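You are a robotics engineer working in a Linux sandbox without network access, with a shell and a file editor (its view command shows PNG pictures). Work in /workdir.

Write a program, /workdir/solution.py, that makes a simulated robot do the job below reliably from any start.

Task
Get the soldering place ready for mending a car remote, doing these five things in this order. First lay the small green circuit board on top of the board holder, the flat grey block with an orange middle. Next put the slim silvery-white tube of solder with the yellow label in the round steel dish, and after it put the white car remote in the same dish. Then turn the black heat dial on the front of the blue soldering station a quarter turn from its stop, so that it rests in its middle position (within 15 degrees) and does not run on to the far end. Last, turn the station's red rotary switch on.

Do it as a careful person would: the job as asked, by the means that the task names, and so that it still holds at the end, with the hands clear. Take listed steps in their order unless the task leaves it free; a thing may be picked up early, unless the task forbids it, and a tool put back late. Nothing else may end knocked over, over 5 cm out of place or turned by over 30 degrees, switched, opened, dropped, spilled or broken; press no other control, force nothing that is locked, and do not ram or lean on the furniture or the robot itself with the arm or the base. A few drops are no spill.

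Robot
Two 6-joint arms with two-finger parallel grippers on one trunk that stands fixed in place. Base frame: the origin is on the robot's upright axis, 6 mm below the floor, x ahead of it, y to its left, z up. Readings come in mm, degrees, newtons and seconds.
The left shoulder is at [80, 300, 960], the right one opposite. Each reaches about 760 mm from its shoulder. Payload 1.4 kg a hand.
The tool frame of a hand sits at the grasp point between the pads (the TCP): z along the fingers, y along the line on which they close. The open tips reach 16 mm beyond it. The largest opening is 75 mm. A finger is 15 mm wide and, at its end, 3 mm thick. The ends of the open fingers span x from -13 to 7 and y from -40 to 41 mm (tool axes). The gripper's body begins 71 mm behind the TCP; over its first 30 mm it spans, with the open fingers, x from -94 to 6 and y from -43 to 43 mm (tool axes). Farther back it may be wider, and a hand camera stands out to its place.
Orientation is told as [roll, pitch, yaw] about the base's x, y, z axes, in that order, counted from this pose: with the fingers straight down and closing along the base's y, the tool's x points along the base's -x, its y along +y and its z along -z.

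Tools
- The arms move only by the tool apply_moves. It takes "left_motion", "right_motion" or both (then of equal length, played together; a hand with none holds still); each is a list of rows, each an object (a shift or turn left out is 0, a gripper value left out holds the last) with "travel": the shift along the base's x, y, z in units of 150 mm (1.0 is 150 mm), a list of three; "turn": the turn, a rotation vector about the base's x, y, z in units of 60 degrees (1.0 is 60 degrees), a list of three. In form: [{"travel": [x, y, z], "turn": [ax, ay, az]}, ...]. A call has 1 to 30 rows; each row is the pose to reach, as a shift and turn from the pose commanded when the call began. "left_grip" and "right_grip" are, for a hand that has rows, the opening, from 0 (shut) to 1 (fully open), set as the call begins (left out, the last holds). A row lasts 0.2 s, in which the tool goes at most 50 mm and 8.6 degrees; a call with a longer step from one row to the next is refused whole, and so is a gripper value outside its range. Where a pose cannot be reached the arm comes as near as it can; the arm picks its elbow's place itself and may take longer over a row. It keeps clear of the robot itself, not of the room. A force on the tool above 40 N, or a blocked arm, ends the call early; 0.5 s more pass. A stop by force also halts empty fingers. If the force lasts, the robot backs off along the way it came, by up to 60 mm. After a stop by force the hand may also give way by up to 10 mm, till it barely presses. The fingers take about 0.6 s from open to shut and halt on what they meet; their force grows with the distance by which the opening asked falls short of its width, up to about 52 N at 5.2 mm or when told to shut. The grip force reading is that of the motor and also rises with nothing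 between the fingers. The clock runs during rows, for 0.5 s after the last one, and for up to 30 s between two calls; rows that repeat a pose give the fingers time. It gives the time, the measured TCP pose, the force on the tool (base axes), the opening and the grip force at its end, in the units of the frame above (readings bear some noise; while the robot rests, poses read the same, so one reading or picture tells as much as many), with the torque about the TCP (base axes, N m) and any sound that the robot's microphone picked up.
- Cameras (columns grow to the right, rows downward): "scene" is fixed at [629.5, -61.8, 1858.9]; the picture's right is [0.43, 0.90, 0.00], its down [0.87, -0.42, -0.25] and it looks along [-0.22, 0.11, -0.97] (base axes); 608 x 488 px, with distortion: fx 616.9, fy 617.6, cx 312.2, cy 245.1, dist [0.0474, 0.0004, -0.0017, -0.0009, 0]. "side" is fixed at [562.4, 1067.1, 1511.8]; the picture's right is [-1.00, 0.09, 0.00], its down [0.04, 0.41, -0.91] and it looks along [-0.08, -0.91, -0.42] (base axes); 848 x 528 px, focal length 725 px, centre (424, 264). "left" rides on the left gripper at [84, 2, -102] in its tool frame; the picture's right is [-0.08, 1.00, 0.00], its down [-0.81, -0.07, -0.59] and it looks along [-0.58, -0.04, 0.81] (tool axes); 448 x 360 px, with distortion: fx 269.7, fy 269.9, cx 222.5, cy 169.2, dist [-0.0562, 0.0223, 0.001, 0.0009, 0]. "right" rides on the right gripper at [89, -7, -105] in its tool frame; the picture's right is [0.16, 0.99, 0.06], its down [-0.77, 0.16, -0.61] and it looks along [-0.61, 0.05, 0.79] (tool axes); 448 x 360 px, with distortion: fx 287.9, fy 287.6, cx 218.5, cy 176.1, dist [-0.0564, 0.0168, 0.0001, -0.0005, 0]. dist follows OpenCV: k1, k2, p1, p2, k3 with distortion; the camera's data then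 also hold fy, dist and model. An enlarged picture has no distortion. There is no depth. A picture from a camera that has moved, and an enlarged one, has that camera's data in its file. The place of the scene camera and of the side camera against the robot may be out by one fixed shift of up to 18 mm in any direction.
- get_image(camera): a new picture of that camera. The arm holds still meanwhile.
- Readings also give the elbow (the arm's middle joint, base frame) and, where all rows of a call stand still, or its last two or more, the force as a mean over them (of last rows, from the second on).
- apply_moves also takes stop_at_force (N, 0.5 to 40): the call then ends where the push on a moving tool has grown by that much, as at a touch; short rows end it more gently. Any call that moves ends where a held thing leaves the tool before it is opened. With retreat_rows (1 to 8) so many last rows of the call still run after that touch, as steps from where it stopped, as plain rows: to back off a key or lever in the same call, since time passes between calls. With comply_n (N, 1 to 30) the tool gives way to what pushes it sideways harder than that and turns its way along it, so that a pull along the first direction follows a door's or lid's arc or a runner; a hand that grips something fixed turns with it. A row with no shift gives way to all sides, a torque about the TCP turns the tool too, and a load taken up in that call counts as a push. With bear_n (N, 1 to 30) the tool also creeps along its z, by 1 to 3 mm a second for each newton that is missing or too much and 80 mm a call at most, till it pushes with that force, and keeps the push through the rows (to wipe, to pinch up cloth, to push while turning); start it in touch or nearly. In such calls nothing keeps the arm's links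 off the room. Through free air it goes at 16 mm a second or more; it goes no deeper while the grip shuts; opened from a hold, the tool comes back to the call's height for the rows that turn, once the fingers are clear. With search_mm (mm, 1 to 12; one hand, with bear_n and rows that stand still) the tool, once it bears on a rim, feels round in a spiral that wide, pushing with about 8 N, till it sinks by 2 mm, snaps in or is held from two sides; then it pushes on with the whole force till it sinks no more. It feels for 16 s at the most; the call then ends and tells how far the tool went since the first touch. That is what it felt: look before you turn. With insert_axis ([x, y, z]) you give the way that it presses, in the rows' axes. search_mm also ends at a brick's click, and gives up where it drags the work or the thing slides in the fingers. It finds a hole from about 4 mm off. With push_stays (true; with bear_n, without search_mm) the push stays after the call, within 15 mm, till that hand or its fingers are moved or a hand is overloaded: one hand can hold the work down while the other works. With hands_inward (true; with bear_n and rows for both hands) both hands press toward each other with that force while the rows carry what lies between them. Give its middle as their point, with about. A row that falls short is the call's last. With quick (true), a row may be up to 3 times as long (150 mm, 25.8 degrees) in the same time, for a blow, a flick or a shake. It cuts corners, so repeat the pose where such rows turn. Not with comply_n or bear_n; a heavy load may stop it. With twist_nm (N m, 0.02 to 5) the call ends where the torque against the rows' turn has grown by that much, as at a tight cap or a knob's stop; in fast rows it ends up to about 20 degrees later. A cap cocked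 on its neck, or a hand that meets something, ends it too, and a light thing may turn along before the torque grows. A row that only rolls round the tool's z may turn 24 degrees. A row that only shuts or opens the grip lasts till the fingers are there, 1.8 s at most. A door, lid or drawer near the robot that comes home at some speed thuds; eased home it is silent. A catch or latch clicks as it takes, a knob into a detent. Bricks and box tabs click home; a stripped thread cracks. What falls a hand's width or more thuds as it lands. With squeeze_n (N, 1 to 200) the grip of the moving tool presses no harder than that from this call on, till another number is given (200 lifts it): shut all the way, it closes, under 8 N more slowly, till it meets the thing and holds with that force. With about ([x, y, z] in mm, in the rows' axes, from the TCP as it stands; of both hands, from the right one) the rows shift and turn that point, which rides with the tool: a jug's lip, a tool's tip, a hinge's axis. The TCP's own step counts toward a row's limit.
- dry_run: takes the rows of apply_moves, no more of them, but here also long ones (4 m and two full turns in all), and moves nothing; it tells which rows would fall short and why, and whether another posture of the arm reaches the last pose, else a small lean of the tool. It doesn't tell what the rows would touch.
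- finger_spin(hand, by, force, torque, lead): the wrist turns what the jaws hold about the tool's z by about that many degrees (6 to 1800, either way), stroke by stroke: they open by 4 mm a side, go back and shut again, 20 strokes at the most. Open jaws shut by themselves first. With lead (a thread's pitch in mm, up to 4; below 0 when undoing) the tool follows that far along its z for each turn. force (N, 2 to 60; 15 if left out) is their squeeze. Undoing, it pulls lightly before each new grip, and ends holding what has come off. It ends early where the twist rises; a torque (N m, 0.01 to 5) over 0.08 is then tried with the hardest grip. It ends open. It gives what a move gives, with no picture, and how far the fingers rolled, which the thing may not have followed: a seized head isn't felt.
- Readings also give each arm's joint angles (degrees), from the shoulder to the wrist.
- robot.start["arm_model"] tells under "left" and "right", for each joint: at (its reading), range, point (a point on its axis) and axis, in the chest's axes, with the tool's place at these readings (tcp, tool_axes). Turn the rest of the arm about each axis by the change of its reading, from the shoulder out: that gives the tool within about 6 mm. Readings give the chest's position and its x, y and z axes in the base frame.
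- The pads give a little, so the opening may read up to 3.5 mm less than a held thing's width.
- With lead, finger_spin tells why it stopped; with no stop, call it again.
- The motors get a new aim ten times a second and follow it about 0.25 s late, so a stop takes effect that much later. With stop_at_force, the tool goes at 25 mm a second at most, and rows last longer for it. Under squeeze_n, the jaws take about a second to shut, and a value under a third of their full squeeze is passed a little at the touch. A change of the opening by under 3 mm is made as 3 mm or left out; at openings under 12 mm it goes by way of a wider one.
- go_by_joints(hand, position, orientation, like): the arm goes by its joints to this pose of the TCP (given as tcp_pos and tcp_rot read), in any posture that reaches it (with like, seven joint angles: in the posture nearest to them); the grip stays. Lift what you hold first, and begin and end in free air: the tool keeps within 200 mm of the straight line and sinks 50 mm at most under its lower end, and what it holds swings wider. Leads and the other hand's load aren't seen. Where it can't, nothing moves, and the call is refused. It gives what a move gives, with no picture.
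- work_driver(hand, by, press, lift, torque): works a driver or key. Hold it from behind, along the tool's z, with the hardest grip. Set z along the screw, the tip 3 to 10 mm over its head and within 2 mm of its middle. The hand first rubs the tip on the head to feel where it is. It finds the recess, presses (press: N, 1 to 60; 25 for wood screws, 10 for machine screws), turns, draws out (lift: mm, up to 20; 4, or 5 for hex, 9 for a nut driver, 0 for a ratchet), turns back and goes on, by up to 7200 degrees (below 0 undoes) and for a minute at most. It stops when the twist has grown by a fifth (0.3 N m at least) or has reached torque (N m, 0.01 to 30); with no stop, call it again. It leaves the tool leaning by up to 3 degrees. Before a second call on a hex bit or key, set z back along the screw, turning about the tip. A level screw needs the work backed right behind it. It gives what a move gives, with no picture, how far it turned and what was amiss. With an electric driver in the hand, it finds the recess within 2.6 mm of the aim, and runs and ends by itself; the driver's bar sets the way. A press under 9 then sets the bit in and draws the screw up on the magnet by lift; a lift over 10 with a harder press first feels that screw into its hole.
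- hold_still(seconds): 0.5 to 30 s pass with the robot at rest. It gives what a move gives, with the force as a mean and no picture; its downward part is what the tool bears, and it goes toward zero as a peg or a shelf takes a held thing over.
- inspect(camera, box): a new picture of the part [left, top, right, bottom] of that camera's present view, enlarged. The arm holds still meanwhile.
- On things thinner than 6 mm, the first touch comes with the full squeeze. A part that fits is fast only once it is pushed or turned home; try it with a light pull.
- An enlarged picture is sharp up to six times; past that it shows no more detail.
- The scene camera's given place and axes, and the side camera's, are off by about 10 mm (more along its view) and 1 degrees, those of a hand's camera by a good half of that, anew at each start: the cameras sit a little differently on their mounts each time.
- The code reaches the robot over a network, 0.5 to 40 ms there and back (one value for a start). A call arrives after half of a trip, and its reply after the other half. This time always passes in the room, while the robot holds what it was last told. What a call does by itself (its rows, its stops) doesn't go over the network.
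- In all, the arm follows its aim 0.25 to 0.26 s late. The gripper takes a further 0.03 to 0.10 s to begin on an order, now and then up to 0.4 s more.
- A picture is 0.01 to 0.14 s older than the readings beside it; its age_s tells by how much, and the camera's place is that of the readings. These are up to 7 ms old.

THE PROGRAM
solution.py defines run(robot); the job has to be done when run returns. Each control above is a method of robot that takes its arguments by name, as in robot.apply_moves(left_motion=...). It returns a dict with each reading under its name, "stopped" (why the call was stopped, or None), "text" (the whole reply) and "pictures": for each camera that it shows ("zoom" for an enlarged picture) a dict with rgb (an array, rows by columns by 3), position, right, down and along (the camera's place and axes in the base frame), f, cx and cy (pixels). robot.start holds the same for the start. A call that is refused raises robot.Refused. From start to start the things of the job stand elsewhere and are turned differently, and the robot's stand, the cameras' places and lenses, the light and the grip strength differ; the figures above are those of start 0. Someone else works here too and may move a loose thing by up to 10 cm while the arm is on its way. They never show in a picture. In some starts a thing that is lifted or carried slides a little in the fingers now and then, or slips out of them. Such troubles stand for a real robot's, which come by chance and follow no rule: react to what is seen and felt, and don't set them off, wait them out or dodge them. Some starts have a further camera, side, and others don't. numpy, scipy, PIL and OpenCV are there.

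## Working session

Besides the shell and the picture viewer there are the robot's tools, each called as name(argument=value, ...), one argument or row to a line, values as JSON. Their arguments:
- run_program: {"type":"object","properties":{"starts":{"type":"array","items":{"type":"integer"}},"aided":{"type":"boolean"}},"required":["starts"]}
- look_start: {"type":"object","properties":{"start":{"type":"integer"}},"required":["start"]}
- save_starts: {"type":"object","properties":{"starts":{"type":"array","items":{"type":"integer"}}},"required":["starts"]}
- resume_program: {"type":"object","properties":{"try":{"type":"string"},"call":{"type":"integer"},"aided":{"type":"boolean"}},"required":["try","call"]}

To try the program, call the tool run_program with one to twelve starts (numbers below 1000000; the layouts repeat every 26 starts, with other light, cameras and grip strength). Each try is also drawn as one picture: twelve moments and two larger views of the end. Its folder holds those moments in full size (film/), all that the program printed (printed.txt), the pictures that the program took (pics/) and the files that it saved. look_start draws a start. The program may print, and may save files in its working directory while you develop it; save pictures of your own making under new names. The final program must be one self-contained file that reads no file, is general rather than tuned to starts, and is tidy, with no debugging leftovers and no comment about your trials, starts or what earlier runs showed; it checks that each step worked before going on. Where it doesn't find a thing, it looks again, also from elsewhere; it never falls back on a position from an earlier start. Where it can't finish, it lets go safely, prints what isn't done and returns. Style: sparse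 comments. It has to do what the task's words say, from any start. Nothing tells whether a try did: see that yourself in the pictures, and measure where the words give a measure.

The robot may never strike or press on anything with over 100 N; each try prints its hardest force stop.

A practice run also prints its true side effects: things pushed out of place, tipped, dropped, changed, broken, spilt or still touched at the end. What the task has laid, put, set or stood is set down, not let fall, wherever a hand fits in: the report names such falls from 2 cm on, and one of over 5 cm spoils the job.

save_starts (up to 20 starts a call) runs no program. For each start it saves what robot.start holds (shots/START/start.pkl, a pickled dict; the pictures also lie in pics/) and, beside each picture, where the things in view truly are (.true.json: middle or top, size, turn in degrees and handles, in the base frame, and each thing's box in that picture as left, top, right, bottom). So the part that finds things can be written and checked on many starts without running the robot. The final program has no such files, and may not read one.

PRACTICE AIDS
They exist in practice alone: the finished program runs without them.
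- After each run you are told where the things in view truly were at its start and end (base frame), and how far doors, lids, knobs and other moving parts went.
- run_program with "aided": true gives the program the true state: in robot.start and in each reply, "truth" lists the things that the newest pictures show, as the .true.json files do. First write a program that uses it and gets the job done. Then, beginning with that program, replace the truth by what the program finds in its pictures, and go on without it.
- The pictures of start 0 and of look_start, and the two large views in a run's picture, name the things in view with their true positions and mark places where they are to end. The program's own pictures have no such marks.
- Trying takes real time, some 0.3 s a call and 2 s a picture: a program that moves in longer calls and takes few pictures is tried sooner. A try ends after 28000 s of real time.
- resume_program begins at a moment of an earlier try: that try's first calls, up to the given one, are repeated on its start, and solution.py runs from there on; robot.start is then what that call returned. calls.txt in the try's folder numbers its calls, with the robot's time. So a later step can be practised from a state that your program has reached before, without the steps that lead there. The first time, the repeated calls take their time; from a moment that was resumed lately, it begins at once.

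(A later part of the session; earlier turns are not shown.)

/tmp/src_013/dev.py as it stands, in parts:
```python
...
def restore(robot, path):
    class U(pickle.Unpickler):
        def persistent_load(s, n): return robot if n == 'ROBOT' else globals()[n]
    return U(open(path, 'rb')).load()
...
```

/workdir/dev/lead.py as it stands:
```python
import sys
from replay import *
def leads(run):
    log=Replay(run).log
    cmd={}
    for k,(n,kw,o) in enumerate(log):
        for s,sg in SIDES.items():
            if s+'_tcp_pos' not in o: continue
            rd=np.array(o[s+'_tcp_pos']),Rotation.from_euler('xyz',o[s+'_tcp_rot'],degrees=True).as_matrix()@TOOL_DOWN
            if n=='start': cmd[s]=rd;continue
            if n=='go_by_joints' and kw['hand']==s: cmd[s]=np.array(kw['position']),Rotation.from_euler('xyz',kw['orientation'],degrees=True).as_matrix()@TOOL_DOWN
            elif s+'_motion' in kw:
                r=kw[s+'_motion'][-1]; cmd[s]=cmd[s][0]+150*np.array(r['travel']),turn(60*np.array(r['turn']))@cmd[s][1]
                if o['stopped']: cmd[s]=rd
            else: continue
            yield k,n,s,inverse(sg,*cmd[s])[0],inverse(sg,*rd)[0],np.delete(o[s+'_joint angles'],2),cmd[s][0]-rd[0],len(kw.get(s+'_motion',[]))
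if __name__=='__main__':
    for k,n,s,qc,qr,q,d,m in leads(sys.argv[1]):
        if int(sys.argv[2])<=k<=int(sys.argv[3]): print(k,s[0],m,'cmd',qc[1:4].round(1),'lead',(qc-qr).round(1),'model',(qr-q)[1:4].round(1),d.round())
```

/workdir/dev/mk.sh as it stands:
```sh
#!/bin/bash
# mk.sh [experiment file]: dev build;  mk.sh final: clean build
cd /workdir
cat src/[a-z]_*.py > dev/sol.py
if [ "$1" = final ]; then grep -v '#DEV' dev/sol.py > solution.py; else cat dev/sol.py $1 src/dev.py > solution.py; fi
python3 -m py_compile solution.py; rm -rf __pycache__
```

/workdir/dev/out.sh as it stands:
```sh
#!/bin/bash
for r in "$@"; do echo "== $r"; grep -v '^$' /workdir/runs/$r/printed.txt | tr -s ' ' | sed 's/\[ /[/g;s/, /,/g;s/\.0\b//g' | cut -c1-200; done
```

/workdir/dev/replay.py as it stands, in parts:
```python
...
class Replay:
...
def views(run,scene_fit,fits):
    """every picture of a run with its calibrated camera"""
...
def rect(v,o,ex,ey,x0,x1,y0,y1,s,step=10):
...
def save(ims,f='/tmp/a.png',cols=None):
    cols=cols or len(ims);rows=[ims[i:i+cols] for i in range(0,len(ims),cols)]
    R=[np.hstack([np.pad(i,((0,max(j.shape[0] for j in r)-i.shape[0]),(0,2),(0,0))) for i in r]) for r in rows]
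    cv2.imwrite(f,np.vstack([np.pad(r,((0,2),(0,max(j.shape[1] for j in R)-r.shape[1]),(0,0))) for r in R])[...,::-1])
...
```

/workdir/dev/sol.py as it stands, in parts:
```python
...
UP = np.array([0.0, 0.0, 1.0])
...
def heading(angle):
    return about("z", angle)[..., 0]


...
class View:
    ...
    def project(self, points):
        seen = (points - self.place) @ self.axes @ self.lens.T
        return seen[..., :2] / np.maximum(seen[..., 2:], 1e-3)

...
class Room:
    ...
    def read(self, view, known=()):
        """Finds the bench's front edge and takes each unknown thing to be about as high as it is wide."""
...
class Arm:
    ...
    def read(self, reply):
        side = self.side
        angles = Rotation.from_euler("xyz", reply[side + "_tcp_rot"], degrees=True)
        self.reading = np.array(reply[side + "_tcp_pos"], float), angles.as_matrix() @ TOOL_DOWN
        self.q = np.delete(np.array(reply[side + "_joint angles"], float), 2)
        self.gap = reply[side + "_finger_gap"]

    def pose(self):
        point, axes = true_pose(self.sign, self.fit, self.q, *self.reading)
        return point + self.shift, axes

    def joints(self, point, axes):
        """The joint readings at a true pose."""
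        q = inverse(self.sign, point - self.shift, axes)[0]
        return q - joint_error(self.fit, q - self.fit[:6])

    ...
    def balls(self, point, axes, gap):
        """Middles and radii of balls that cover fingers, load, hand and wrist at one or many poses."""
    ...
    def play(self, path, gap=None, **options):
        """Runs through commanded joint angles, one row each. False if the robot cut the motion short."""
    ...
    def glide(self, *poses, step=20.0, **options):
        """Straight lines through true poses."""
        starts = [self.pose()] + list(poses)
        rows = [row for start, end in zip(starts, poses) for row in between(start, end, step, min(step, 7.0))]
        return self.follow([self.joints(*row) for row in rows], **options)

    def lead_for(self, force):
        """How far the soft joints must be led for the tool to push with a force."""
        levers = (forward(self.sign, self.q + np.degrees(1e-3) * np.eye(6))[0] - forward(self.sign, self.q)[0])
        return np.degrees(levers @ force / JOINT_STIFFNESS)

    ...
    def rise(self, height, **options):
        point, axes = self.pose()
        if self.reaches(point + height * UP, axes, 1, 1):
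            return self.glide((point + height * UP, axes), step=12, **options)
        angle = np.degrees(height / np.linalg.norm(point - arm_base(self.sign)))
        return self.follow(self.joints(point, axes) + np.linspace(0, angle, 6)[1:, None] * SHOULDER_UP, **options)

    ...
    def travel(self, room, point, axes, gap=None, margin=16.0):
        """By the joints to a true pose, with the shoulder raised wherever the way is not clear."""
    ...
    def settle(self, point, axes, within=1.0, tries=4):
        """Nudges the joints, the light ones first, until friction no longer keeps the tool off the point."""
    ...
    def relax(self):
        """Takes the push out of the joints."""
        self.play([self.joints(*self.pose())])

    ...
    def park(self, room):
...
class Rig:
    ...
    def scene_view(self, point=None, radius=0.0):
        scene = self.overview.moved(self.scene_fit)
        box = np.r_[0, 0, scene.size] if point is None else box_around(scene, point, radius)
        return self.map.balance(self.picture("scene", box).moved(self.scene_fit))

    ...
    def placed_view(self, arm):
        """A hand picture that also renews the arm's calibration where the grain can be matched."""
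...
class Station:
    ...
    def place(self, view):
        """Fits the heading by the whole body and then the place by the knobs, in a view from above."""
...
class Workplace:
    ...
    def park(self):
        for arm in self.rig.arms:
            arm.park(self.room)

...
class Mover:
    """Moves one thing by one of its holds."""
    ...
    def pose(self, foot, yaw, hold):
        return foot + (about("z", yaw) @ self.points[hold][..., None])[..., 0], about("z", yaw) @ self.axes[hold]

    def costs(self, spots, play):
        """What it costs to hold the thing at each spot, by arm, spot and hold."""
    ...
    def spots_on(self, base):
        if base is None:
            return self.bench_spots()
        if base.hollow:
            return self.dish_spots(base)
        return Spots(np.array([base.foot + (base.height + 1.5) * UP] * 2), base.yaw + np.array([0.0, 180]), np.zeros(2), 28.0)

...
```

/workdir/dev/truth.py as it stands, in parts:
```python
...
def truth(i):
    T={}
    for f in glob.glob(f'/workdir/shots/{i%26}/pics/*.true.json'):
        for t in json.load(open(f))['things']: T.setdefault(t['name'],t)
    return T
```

```bash
cd /workdir/dev && cat > low.py <<'E'
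import sys
from lead import *
run=sys.argv[1];p=restore(run,'3');log=Replay(run).log
for k,n,s,qc,qr,q,d,m in leads(run):
    if int(sys.argv[2])<=k<=int(sys.argv[3]):
        a=p.rig.arms[s=='right'];a.read(log[k][2]);M,R=a.balls(*a.pose(),a.gap);h=M[:,2]-R-p.rig.bench
        print(k,s[0],m,'q',qr[1:4].round(1),'lead',(qc-qr)[1:4].round(1),'z',(a.pose()[0][2]-p.rig.bench).round(),'low',h[R>6].min().round(),R[R>6][h[R>6].argmin()],'F',log[k][2][s+'_wrist_force'],log[k][2][s+'_torque'])
E
python3 low.py 020_start111 228 237 | tr -s ' '; echo; python3 low.py 021_start142 188 214 | tr -s ' '
```

```text
228 r 8 q [58.9 44. 20.2] lead [-0.5 -1.1 0.3] z 41.0 low 9.0 16.5 F [7.8, 3.2, 0.4] [-0.01, 0.05, 0.02]
230 r 2 q [58.6 43.7 19.3] lead [-0.4 -1.3 0.3] z 50.0 low 14.0 16.5 F [5.2, 1.8, -0.6] [-0.06, 0.04, -0.01]
231 r 2 q [58.3 43.3 19.9] lead [-0.3 -0.9 0.2] z 54.0 low 18.0 16.5 F [-2.3, -1.8, -1.0] [0.02, -0.05, -0.03]
232 r 6 q [67.4 28.3 26.8] lead [ 2. -2.9 1.7] z 40.0 low 7.0 16.5 F [-7.8, -2.7, -0.6] [0.04, -0.05, 0.0]
234 r 2 q [68.8 29.6 25.4] lead [ 0.7 -0.8 0.6] z 17.0 low -13.0 16.5 F [-11.0, -5.1, -0.8] [-0.02, -0.08, -0.02]
235 r 2 q [68.1 29.2 26. ] lead [-0.6 -2.1 1.1] z 27.0 low -4.0 16.5 F [2.8, 1.2, -1.9] [-0.04, -0.05, 0.0]
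236 r 1 q [67.4 31.9 24.3] lead [ 0.6 -2.6 1.7] z 20.0 low -10.0 16.5 F [10.4, 5.0, 0.3] [-0.04, 0.04, 0.04]
237 r 7 q [67.1 32.6 23.8] lead [ 0.9 -3.3 2.2] z 20.0 low -11.0 16.5 F [-5.4, -2.1, -0.7] [-0.15, 0.08, -0.11]

188 r 11 q [-6.5 94.8 75.9] lead [ 0.2 0.6 -0.4] z 151.0 low 173.0 7.5 F [2.6, -0.7, 3.7] [0.0, 0.07, -0.04]
189 r 19 q [57.3 33.8 31.6] lead [ 1.1 -0.7 -0.2] z 95.0 low 63.0 16.5 F [-6.9, -3.7, -2.3] [0.01, 0.01, 0.04]
192 r 9 q [59. 41.7 22.5] lead [-0.7 0.7 -0.8] z 45.0 low 14.0 16.5 F [4.1, 2.2, 0.6] [-0.01, 0.01, -0.03]
194 r 5 q [66.5 29.7 26.6] lead [ 1.8 -2.6 1.6] z 34.0 low 3.0 16.5 F [-8.7, -3.0, -0.2] [0.04, -0.07, -0.06]
196 r 2 q [67. 31.8 24.8] lead [ 1.4 -1.7 1.2] z 18.0 low -11.0 16.5 F [-4.1, -1.3, 0.8] [0.0, 0.06, -0.07]
197 r 2 q [67.1 28.7 27.4] lead [-1.2 0.3 -0.8] z 31.0 low 1.0 16.5 F [-1.4, -0.8, -2.8] [-0.01, 0.03, 0.06]
198 r 1 q [66.6 30.6 26.2] lead [ 0.5 -1.9 1.2] z 27.0 low -3.0 16.5 F [-5.9, -2.7, -1.1] [0.04, -0.05, 0.05]
199 r 3 q [67.1 29.3 26.5] lead [ 0.9 -1.3 1.1] z 30.0 low -1.0 16.5 F [1.0, 0.0, 1.1] [-0.04, 0.03, -0.04]
201 r 2 q [67.3 28.6 27.3] lead [-0.7 -0.7 0.5] z 31.0 low 1.0 16.5 F [-4.4, -1.9, -2.9] [0.02, -0.06, 0.0]
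202 r 2 q [67.4 26. 28.2] lead [-0.8 1.8 -1.3] z 46.0 low 12.0 16.5 F [1.4, 0.4, -0.5] [-0.04, 0.03, 0.02]
203 r 1 q [67.2 25.9 28.2] lead [ 0.2 0.1 -0. ] z 49.0 low 14.0 16.5 F [5.0, 3.0, 1.4] [0.0, 0.04, 0.01]
204 r 5 q [68.5 27.6 27.7] lead [-0.6 1.3 -0.9] z 23.0 low -6.0 16.5 F [0.9, 0.2, -0.3] [-0.06, -0.01, 0.0]
206 r 2 q [68.8 25.9 29. ] lead [-1.2 0.7 -0.5] z 29.0 low -1.0 16.5 F [-6.7, -3.3, -1.9] [0.04, -0.03, 0.0]
207 r 2 q [68.7 23.4 29.4] lead [-1.2 2. -1. ] z 48.0 low 12.0 16.5 F [7.1, 2.0, 0.5] [-0.03, 0.02, -0.01]
208 r 1 q [69.8 20.6 31.1] lead [-1.1 2.8 -1.7] z 50.0 low 15.0 16.5 F [-8.0, -2.9, 0.9] [0.05, -0.08, -0.03]
209 r 5 q [67.1 29.1 26.9] lead [-0.5 -0.3 -0.1] z 30.0 low -1.0 16.5 F [2.0, 0.7, -0.4] [-0.06, 0.05, -0.06]
211 r 2 q [67.2 27.5 27.4] lead [-0.7 1.2 -0.6] z 40.0 low 7.0 16.5 F [5.8, 3.8, 1.0] [0.02, 0.06, -0.01]
212 r 2 q [68.5 27.8 28.3] lead [-0.7 1.4 -0.5] z 19.0 low -8.0 16.5 F [9.7, 4.9, 0.8] [0.0, 0.08, 0.01]
213 r 1 q [69.1 26.8 28.4] lead [-0.6 1. -0. ] z 19.0 low -8.0 16.5 F [10.1, 4.6, -0.3] [0.03, 0.04, 0.01]
214 r 7 q [69. 27.4 28.2] lead [-0.5 0.3 0.1] z 16.0 low -10.0 16.5 F [3.8, 2.1, -0.1] [-0.06, 0.05, -0.15]
```

```bash
cd /workdir; for r in 151 142 145 131 135; do dev/out.sh 021_start$r | sed -n '/checkpoint 0/,/checkpoint 1/p' | grep -v 'carry cost\|travel lift\|fit steel\|checkpoint 0' | cut -c1-110; done; cd dev; cat > bd.py <<'E'
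import sys
from replay import *
ims=[]
for run in sys.argv[1:]:
    p=restore(run,'1');rig=p.rig;h=p.place.holder
    _,vs=views(run,rig.scene_fit,[a.fit for a in rig.arms])
    vs=[v for v in vs if v.cam=='scene' and v.zoom and v.lens[0,0]>2000 and np.linalg.norm(v.project(h.foot)-v.size/2)<60]
    for v in (vs[0],vs[-1]): ims.append(rect(v,h.foot+20*UP,heading(h.yaw),heading(h.yaw-90),-45,45,-35,35,4,100))
save(ims,cols=4)
E
python3 bd.py 021_start151 021_start142 021_start145 021_start131 021_start135 021_start136
```

```text
plan circuit board right cost 2 z [0.1 0. -0.99] None
 strayed [-0.02 1.37 -2.02 1.07 0.26 0.07]
 confirm circuit board 0.95 [0.4 -0.2 0. ] -0.3
 shut 25 [0.2 0.8 -1.6]
 confirm board holder 0.99 [0.2 -0.2 0. ] -0
 set down [-0.5 0.7 -0.5] 25
 fit circuit board 0.94 [490.45 -235.6 911.75] 95.87 [44. 26.] [0.8 -2.5 -11.5]
 fit circuit board 0.93 [489.04 -234.96 916.75] -84.62 [44. 26.] [-1.4 0.6 5. ]
checkpoint 1 78
plan circuit board right cost 24 z [0. 0.31 -0.95] None
 confirm circuit board 0.17 [-0.8 0.7 0. ] 0.4
plan circuit board right cost 24 z [0. 0.31 -0.95] None
 confirm circuit board 0.14 [-0.5 0.3 0. ] -0.3
 shut 42.9 [-0.6 0.5 -1.1]
 confirm board holder 0.97 [0.6 -1.7 0. ] 0.1
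 set down [0.7 0.5 0.6] 42.9
 fit circuit board 0.98 [515.16 -401.74 914.93] 69.99 [44. 26.] [0.8 -3.4 -11.5]
 fit circuit board 0.97 [514.96 -399.41 919.93] 70 [44. 26.] [-0.2 2.3 5. ]
checkpoint 1 88
plan circuit board right cost 6 z [0.31 0. -0.95] None
 confirm circuit board 0.96 [-0.1 0.8 0. ] 0.1
 shut 24.9 [0.8 0.6 0.2]
 confirm board holder 0.98 [0.1 2.4 0. ] -0
 set down [-0.8 -2.1 1.2] 24.9
 fit circuit board 0.98 [494.39 -266.32 923.14] 52.51 [44. 26.] [-2.3 -4.8 -11.5]
 fit circuit board 0.98 [495.44 -265.72 928.14] 52.81 [44. 26.] [1.1 0.6 5. ]
checkpoint 1 75
plan circuit board right cost 3 z [0.21 0. -0.98] None
 confirm circuit board 0.95 [-0.1 0.5 0. ] -0.5
 shut 24.8 [1.1 1.1 -1.2]
 confirm board holder 0.99 [-1.5 -0. 0. ] -0.6
 set down [0.6 0.2 -0.8] 24.8
 fit circuit board 0.97 [425.1 -252.08 915.14] 86.17 [44. 26.] [0.4 -2.1 -11.5]
 fit circuit board 0.96 [425.24 -250.89 920.14] 85.88 [44. 26.] [0.1 1.2 5. ]
checkpoint 1 72
plan circuit board right cost 0 z [0. 0. -1.] None
 confirm circuit board 0.96 [0. -0.2 0. ] 0.1
 shut 24.9 [-1.2 1.3 0.1]
 confirm board holder 0.98 [0.8 0.1 0. ] -0.7
 set down [-1.4 0.3 -2.7] 24.9
 fit circuit board 0.96 [431.62 -383.7 908.8 ] 47.44 [44. 26.] [-0.8 -2. -11.5]
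 fit circuit board 0.95 [430.29 -382.02 913.8 ] 47.34 [44. 26.] [-1.3 1.7 5. ]
checkpoint 1 71
```

View /tmp/a.png

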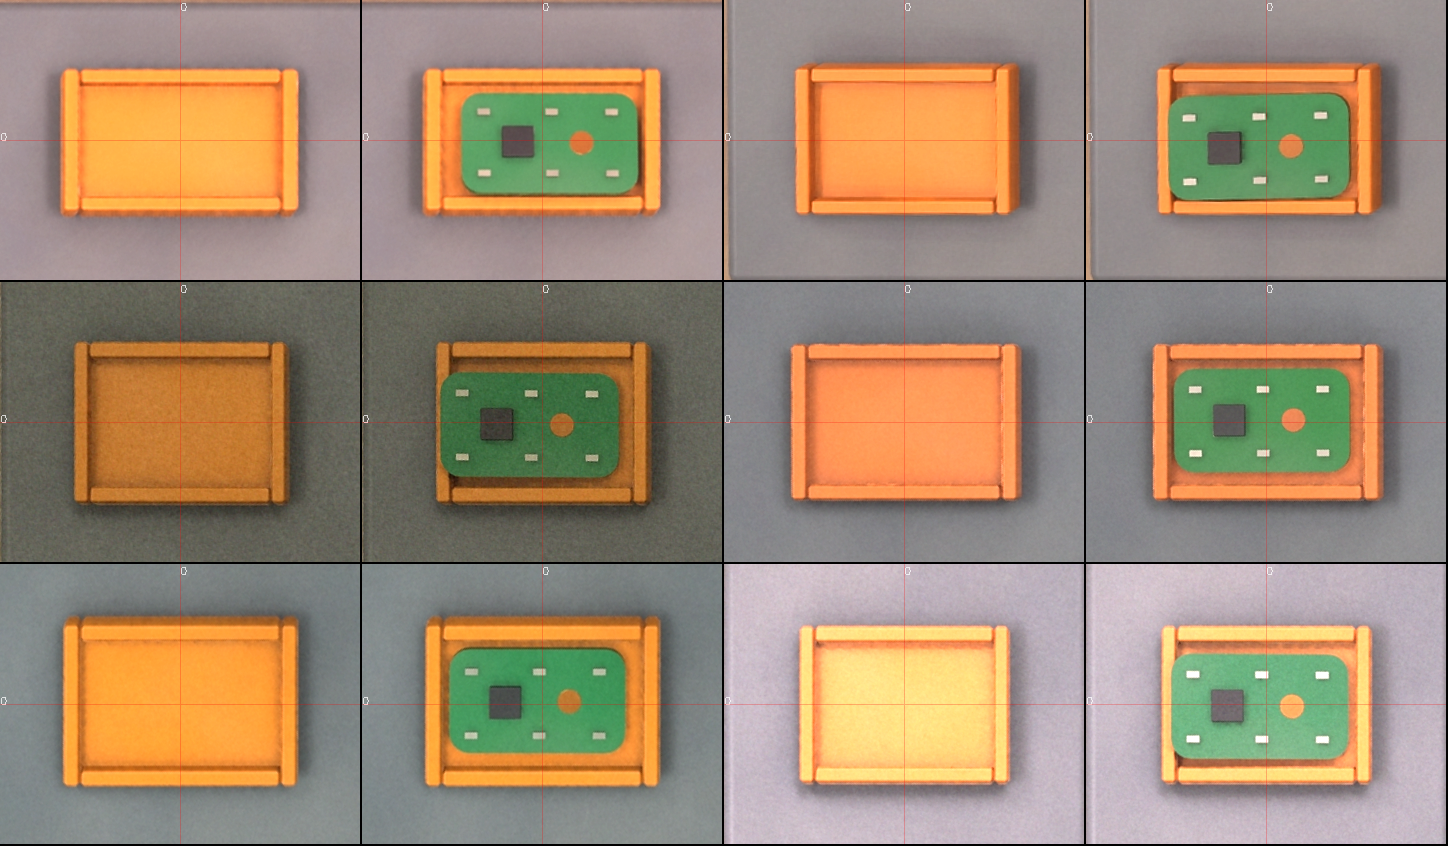

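```bash
cd /workdir; python3 - <<'E'
import pickle,glob,numpy as np
for r in sorted(glob.glob('runs/02[01]*')):
    log=pickle.load(open(r+'/log.pkl','rb'));T={};T0={t['name']:t for t in log[0][2]['truth']}
    for n,kw,o in log: T.update({t['name']:t for t in o.get('truth') or []})
    b,h=T['remote circuit board'],T['board holder']
    if r.endswith('151'): print(b,h,T0['remote circuit board'])
    print(r[-3:],np.subtract(b['middle'],h['middle']),b['size'],h['size'],b['middle'][2]-T0['remote circuit board']['middle'][2])
E
cat dev/e9.py
```

```text
def experiment(robot):
    CK='/workdir/runs/013_start15/ckpt_3.pkl';NOFLAT=2
    P=restore(robot,CK);P.failures=Counter();P.rig.adjust(P.rig.arms,False)
    for a in P.rig.arms:
        a.read(robot.start);a.anchor()
        for k in P.station.knobs: P.failures[k,a,0,False]=NOFLAT
    attempt(P.turn_on,P.station.dial) and attempt(P.turn_on,P.station.switch);attempt(P.tidy);P.place.park()Traceback (most recent call last):
  File "<stdin>", line 7, in <module>
KeyError: 'middle'
```

```bash
cd /workdir; python3 - <<'E'
import pickle,glob,numpy as np
for r in sorted(glob.glob('runs/021*'))[::2]+['runs/021_start151']:
    log=pickle.load(open(r+'/log.pkl','rb'));T={};T0={t['name']:t for t in log[0][2]['truth']}
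    for n,kw,o in log: T.update({t['name']:t for t in o.get('truth') or []})
    b,h=T['remote circuit board'],T['board holder']
    if r.endswith('151'): print(b,h,T0['remote circuit board'],sep='\n')
    else: print(r[-3:],b['size'],h['size'])
E
```

```text
131 [44.0, 26.0, 3.0] [102.0, 83.0, 24.0]
134 [44.0, 26.0, 3.0] [103.0, 86.0, 21.0]
136 [44.0, 26.0, 3.0] [93.0, 82.0, 23.0]
142 [44.0, 26.0, 3.0] [96.0, 78.0, 23.0]
145 [44.0, 26.0, 3.0] [95.0, 85.0, 22.0]
149 [44.0, 26.0, 3.0] [95.0, 79.0, 22.0]
{'name': 'remote circuit board', 'centre': [499.0, -231.0, 912.0], 'size': [44.0, 26.0, 3.0], 'yaw': -85.0, 'tilt': 6, 'foot_top_z': [909.0, 915.0]}
{'name': 'board holder', 'centre': [500.0, -230.0, 901.0], 'size': [105.0, 75.0, 21.0], 'yaw': -85.0, 'tilt': 0, 'foot_top_z': [891.0, 912.0]}
{'name': 'remote circuit board', 'centre': [456.0, -135.0, 892.0], 'size': [44.0, 26.0, 3.0], 'yaw': 20.0, 'tilt': 0, 'foot_top_z': [891.0, 894.0]}
```

```bash
cd /workdir; cat > dev/tilt.py <<'E'
import pickle,glob,sys,numpy as np
for r in sorted(glob.glob(f'/workdir/runs/{sys.argv[1]}*')):
    log=pickle.load(open(r+'/log.pkl','rb'));T={}
    for n,kw,o in log: T.update({t['name']:t for t in o.get('truth') or []})
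    b,h=T['remote circuit board'],T['board holder']
    print(r[-3:],'tilt',b['tilt'],np.subtract(b['foot_top_z'],h['foot_top_z'][1]),h['size'],[(T[n]['tilt'],int(T[n]['foot_top_z'][0]-h['foot_top_z'][0])) for n in('steel parts dish','solder dispenser','car remote')])
E
python3 dev/tilt.py '02[01]'
```

```text
104 tilt 0 [-3.  0.] [100.0, 83.0, 23.0] [(0, 0), (0, 14), (0, 14)]
106 tilt 0 [-2.  1.] [108.0, 82.0, 21.0] [(0, 0), (0, 14), (0, 14)]
111 tilt 0 [-3.  0.] [101.0, 85.0, 22.0] [(0, 0), (0, 14), (0, 14)]
114 tilt 0 [-3.  0.] [106.0, 76.0, 23.0] [(0, 4), (0, 18), (0, 18)]
120 tilt 0 [-3.  0.] [94.0, 86.0, 21.0] [(0, 0), (0, 14), (0, 14)]
123 tilt 4 [-3.  3.] [95.0, 79.0, 22.0] [(0, 0), (0, 14), (0, 14)]
131 tilt 0 [-3.  0.] [102.0, 83.0, 24.0] [(4, -4), (93, 13), (4, 13)]
133 tilt 0 [-3.  0.] [103.0, 86.0, 22.0] [(4, -5), (4, 12), (4, 16)]
134 tilt 0 [-2.  1.] [103.0, 86.0, 21.0] [(6, -6), (6, 14), (6, 19)]
135 tilt 0 [-3.  0.] [104.0, 86.0, 21.0] [(0, -1), (0, 13), (0, 13)]
136 tilt 4 [-3.  3.] [93.0, 82.0, 23.0] [(2, -2), (2, 14), (2, 13)]
139 tilt 0 [-3.  0.] [102.0, 82.0, 23.0] [(1, -1), (1, 14), (1, 15)]
142 tilt 4 [-3.  3.] [96.0, 78.0, 23.0] [(3, -1), (3, 17), (3, 14)]
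144 tilt 0 [-3.  0.] [105.0, 75.0, 21.0] [(5, -4), (5, 13), (5, 17)]
145 tilt 4 [-3.  3.] [95.0, 85.0, 22.0] [(0, 0), (0, 14), (0, 14)]
148 tilt 4 [-3.  3.] [96.0, 80.0, 23.0] [(2, -2), (2, 13), (2, 14)]
149 tilt 0 [-22. -19.] [95.0, 79.0, 22.0] [(3, -3), (0, 0), (0, 0)]
151 tilt 6 [-3.  3.] [105.0, 75.0, 21.0] [(3, -2), (3, 14), (3, 16)]
```

```bash
cd /workdir; cat > dev/e11.py <<'E'
def experiment(robot):
    import glob
    T=lambda:[(t['centre'],t['yaw'],t['tilt']) for n,t in robot.truth.items() if n in('remote circuit board','board holder')]
    for ck in glob.glob('/workdir/runs/021*/'):
        log=pickle.load(open(ck+'log.pkl','rb')) if ck[-4:-1] in('151','145','142','148') else []
        if any(o.get('right_tcp_pos')==robot.start['right_tcp_pos'] and o.get('left_tcp_pos')==robot.start['left_tcp_pos'] for n,kw,o in log): break
    P=restore(robot,ck+'ckpt_1.pkl');pl=P.place
    for a in P.rig.arms: a.read(robot.start)
    robot.get_image(camera='scene');print(ck,T())
    m=Mover(pl,pl.board);c=m.costs(m.spots_on(pl.holder),6);side,k,m.hold=np.unravel_index(c.argmin(),c.shape);arm=P.rig.arms[side]
    point,axes=m.pose(pl.holder.foot+21*UP,pl.holder.yaw+180*k,m.hold)
    arm.travel(pl.room,point+28*UP,axes,gap=0);P.rig.placed_view(arm)
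    arm.glide((point+8*UP,axes),step=10);arm.settle(point+8*UP,axes,1.5,2);arm.glide((point-2*UP,axes),step=4)
    print('touch',arm.pose()[0]-point,axes[:,2])
    arm.play([arm.joints(point,axes)+arm.lead_for(-4*UP)]*2);print('press',arm.pose()[0]-point)
    robot.get_image(camera='right');print(T())
    for a0 in range(0,450,90):
        arm.play([arm.joints(point+4*heading(a),axes)+arm.lead_for(-4*UP+2*heading(a+45)) for a in range(a0,a0+90,30)])
        robot.get_image(camera='right');print(a0,arm.pose()[0]-point,T())
    arm.relax();arm.rise(60);pl.park();P.rig.scene_view(pl.holder.foot,78);print(T())
E
dev/mk.sh dev/e11.py; sed -n '74,79p' runs/021_start151/calls.txt | cut -c1-60;  sed -n '66,76p' runs/021_start145/calls.txt | cut -c1-40; python3 -c "
import pickle;l=pickle.load(open('runs/021_start151/log.pkl','rb'));print(l[78][2].keys())"
```

```text
74 128.3 s apply_moves
75 129.0 s go_by_joints
76 129.1 s inspect
77 129.6 s inspect
78 129.8 s inspect
79 130.3 s inspect
66 116.9 s apply_moves
67 119.3 s apply_moves
68 120.8 s apply_moves
69 121.9 s apply_moves
70 124.7 s apply_moves
71 126.8 s apply_moves
72 127.5 s go_by_joints
73 127.5 s inspect
74 128.1 s inspect
75 128.4 s inspect
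76 128.8 s inspect
dict_keys(['stopped', 'text', '5.86 times; it has an f, cx and cy of its own', 'truth', 'pictures'])
```

resume_program(
  try="021_start151",
  call=75,
  aided=true,
)

```text
start 151: the program ran to its end; ended at 157 s after 28 calls; force stops 0; side effects: board doesn't lie flat; picture: runs/022_start151/film.png
truly, at the start (base frame, mm): remote circuit board middle [456.0, -135.0, 892.0], turned 20.0 degrees; board holder middle [500.0, -230.0, 901.0], turned -85.0 degrees; solder dispenser middle [497.0, -44.0, 899.0], turned -41.0 degrees; steel parts dish middle [667.0, 201.0, 915.0], turned -73.0 degrees; car remote middle [469.0, 43.0, 898.0], turned 173.0 degrees; soldering heat dial middle [770.0, 112.0, 921.0], turned to 0.0 degrees (shut 0.0, open 180.0); soldering station switch middle [775.0, 54.0, 921.0], turned to 0.0 degrees (shut 0.0, open 90.0); grimy lock cylinder middle [522.0, 424.0, 907.0], turned -12.0 degrees; service bench pliers drawer middle [629.0, -322.0, 780.0], slid to 0.0 (shut 0.0, open 320.0); grimy lock cylinder middle [560.0, 353.0, 907.0], turned 19.0 degrees; service bench drivers drawer middle [569.0, 421.0, 780.0], slid to 0.0 (shut 0.0, open 320.0); ultrasonic start key middle [541.0, 537.0, 961.0], slid to -0.0 (shut 0.0, open 3.0); iron rest middle [742.0, -159.0, 920.0], turned -85.0 degrees; soldering iron middle [743.0, -174.0, 940.0], turned -85.0 degrees; soldering iron lead middle [656.0, 82.0, 898.0]
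truly, at the end (base frame, mm): remote circuit board middle [499.0, -231.0, 912.0], turned -85.0 degrees; board holder middle [500.0, -230.0, 901.0], turned -85.0 degrees; solder dispenser middle [497.0, -44.0, 899.0], turned -41.0 degrees; steel parts dish middle [667.0, 201.0, 915.0], turned -73.0 degrees; car remote middle [469.0, 43.0, 898.0], turned 173.0 degrees; soldering heat dial middle [770.0, 112.0, 921.0], turned to 0.0 degrees (shut 0.0, open 180.0); soldering station switch middle [775.0, 54.0, 921.0], turned to 0.0 degrees (shut 0.0, open 90.0); ultrasonic start key middle [541.0, 537.0, 961.0], slid to -0.0 (shut 0.0, open 3.0); grimy lock cylinder middle [522.0, 424.0, 907.0], turned -12.0 degrees; sponge middle [455.0, 781.0, 907.0]; grimy lock cylinder middle [560.0, 353.0, 907.0], turned 19.0 degrees
truly, parts that move: soldering heat dial turns from 0 (shut) to 180 (open) degrees: 0 at the start, 0 to 0 on the way, 0 at the end; soldering station switch turns from 0 (shut) to 90 (open) degrees: 0 at the start, 0 to 0 on the way, 0 at the end; service bench pliers drawer slides from 0 (shut) to 320 (open) mm: 0 at the start, 0 to 0 on the way, 0 at the end; service bench drivers drawer slides from 0 (shut) to 320 (open) mm: 0 at the start, 0 to 0 on the way, 0 at the end; ultrasonic start key slides from 0 (shut) to 3 (open) mm: -0 at the start, -0 to -0 on the way, -0 at the end; ultrasonic cleaner lid turns from 0 (shut) to 95 (open) degrees: -0 at the start, -0 to -0 on the way, -0 at the end
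```

resume_program(
  try="021_start145",
  call=72,
  aided=true,
)

```text
start 145: the program ran to its end; ended at 157 s after 29 calls; force stops 0; side effects: none; picture: runs/023_start145/film.png
truly, at the start (base frame, mm): remote circuit board middle [482.0, -56.0, 908.0], turned 29.0 degrees; board holder middle [491.0, -267.0, 917.0], turned -127.0 degrees; solder dispenser middle [621.0, -41.0, 914.0], turned -47.0 degrees; steel parts dish middle [543.0, 167.0, 927.0], turned 87.0 degrees; car remote middle [477.0, 42.0, 913.0], turned -20.0 degrees; soldering heat dial middle [804.0, 54.0, 936.0], turned to 0.0 degrees (shut 0.0, open 180.0); soldering station switch middle [799.0, -4.0, 936.0], turned to 0.0 degrees (shut 0.0, open 90.0); grimy lock cylinder middle [542.0, 396.0, 922.0], turned 7.0 degrees; grimy lock cylinder middle [676.0, 310.0, 922.0], turned 79.0 degrees; service bench drivers drawer middle [656.0, 392.0, 795.0], slid to 0.0 (shut 0.0, open 320.0); service bench pliers drawer middle [594.0, -351.0, 795.0], slid to 0.0 (shut 0.0, open 320.0); ultrasonic start key middle [647.0, 510.0, 976.0], slid to -0.0 (shut 0.0, open 3.0); soldering iron lead middle [689.0, 46.0, 913.0]; iron rest middle [732.0, -209.0, 935.0], turned -95.0 degrees; soldering iron middle [731.0, -224.0, 955.0], turned -95.0 degrees
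truly, at the end (base frame, mm): remote circuit board middle [489.0, -270.0, 928.0], turned 53.0 degrees; board holder middle [491.0, -267.0, 917.0], turned -127.0 degrees; solder dispenser middle [621.0, -41.0, 914.0], turned -47.0 degrees; steel parts dish middle [543.0, 167.0, 927.0], turned 87.0 degrees; car remote middle [477.0, 42.0, 913.0], turned -20.0 degrees; soldering heat dial middle [804.0, 54.0, 936.0], turned to 0.0 degrees (shut 0.0, open 180.0); soldering station switch middle [799.0, -4.0, 936.0], turned to 0.0 degrees (shut 0.0, open 90.0); grimy lock cylinder middle [542.0, 396.0, 922.0], turned 7.0 degrees; ultrasonic start key middle [647.0, 510.0, 976.0], slid to -0.0 (shut 0.0, open 3.0)
truly, parts that move: soldering heat dial turns from 0 (shut) to 180 (open) degrees: 0 at the start, 0 to 0 on the way, 0 at the end; soldering station switch turns from 0 (shut) to 90 (open) degrees: 0 at the start, 0 to 0 on the way, 0 at the end; service bench drivers drawer slides from 0 (shut) to 320 (open) mm: 0 at the start, 0 to 0 on the way, 0 at the end; service bench pliers drawer slides from 0 (shut) to 320 (open) mm: 0 at the start, 0 to 0 on the way, 0 at the end; ultrasonic start key slides from 0 (shut) to 3 (open) mm: -0 at the start, -0 to -0 on the way, -0 at the end; ultrasonic cleaner lid turns from 0 (shut) to 95 (open) degrees: -0 at the start, -0 to -0 on the way, -0 at the end
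```

```bash
cd /workdir; dev/out.sh $(ls runs | tail -2)
```

```text
== 022_start151
/workdir/runs/021_start148/ [([499,-231,912],-85,6),([500,-230,901],-85,0)]
 match right False [0.25 0.14 6674. ] None
 settle [-2.9 2.3 6.3]
 settle [-2.4 1.8 -12.4]
touch [2.51 -1.97 -7.65] [0.36 0.56 -0.74]
press [-2.07 -5.24 -13.38]
[([499,-231,912],-85,6),([500,-230,901],-85,0)]
0 [-6.35 7.6 -20.76] [([499,-231,912],-85,6),([500,-230,901],-85,0)]
90 [-16.04 0.14 -28.03] [([499,-231,912],-85,6),([500,-230,901],-85,0)]
180 [-5.4 -16.23 -24.84] [([499,-231,912],-85,6),([500,-230,901],-85,0)]
270 [8.69 -8.72 -7.68] [([499,-231,912],-85,6),([500,-230,901],-85,0)]
360 [-7.77 6.35 -18.27] [([499,-231,912],-85,6),([500,-230,901],-85,0)]
 strayed [0.64 -1.46 1.19 0.13 0.87 2.01]
[([499,-231,912],-85,6),([500,-230,901],-85,0)]
cpu 1
== 023_start145
/workdir/runs/021_start148/ [([489,-270,928],53,4),([491,-267,917],-127,0)]
 strayed [-0.18 -1.95 4.23 -3.13 -0.92 0.39]
 match right False [0.26 0.2 8120. ] None
touch [-0.42 -0.73 -5.44] [0.36 0.56 -0.74]
press [-9.3 -2.33 -15.96]
[([489,-270,928],53,4),([491,-267,917],-127,0)]
0 [-9.76 9.54 -17.83] [([489,-270,928],53,4),([491,-267,917],-127,0)]
90 [-14.21 5.05 -19.41] [([489,-270,928],53,4),([491,-267,917],-127,0)]
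180 [-5.91 -14.6 -15.88] [([489,-270,928],53,4),([491,-267,917],-127,0)]
270 [4.59 -7.4 -11.73] [([489,-270,928],53,4),([491,-267,917],-127,0)]
360 [-10.33 9.22 -19.75] [([489,-270,928],53,4),([491,-267,917],-127,0)]
[([489,-270,928],53,4),([491,-267,917],-127,0)]
cpu 1
```

```bash
cd /workdir && wc -l src/*.py && cat dev/mk.sh && cat dev/ed.py && ls runs 2>/dev/null | tail -5; ls
```

```text
  325 src/a_core.py
  102 src/b_room.py
  192 src/c_arm.py
  181 src/d_rig.py
   39 src/dev.py
  370 src/e_vision.py
  360 src/f_place.py
  251 src/g_knobs.py
   30 src/h_run.py
 1850 total
#!/bin/bash
# mk.sh [experiment file]: dev build;  mk.sh final: clean build
cd /workdir
cat src/[a-z]_*.py > dev/sol.py
if [ "$1" = final ]; then grep -v '#DEV' dev/sol.py > solution.py; else cat dev/sol.py $1 src/dev.py > solution.py; fi
python3 -m py_compile solution.py; rm -rf __pycache__
def sub(f,a,b):
    s=open(f).read();assert s.count(a)==1,(f,a,s.count(a));open(f,'w').write(s.replace(a,b))
def cut(f,a,b,new):
    s=open(f).read();i=s.index(a);j=s.index(b,i) if b else len(s);open(f,'w').write(s[:i]+new+s[j:])
A,B,C,D,E,F,G,H=['/workdir/src/'+n+'.py' for n in 'a_core b_room c_arm d_rig e_vision f_place g_knobs h_run'.split()]
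021_start148
021_start149
021_start151
022_start151
023_start145
data
dev
pics
runs
shots
solution.py
src
start0
```

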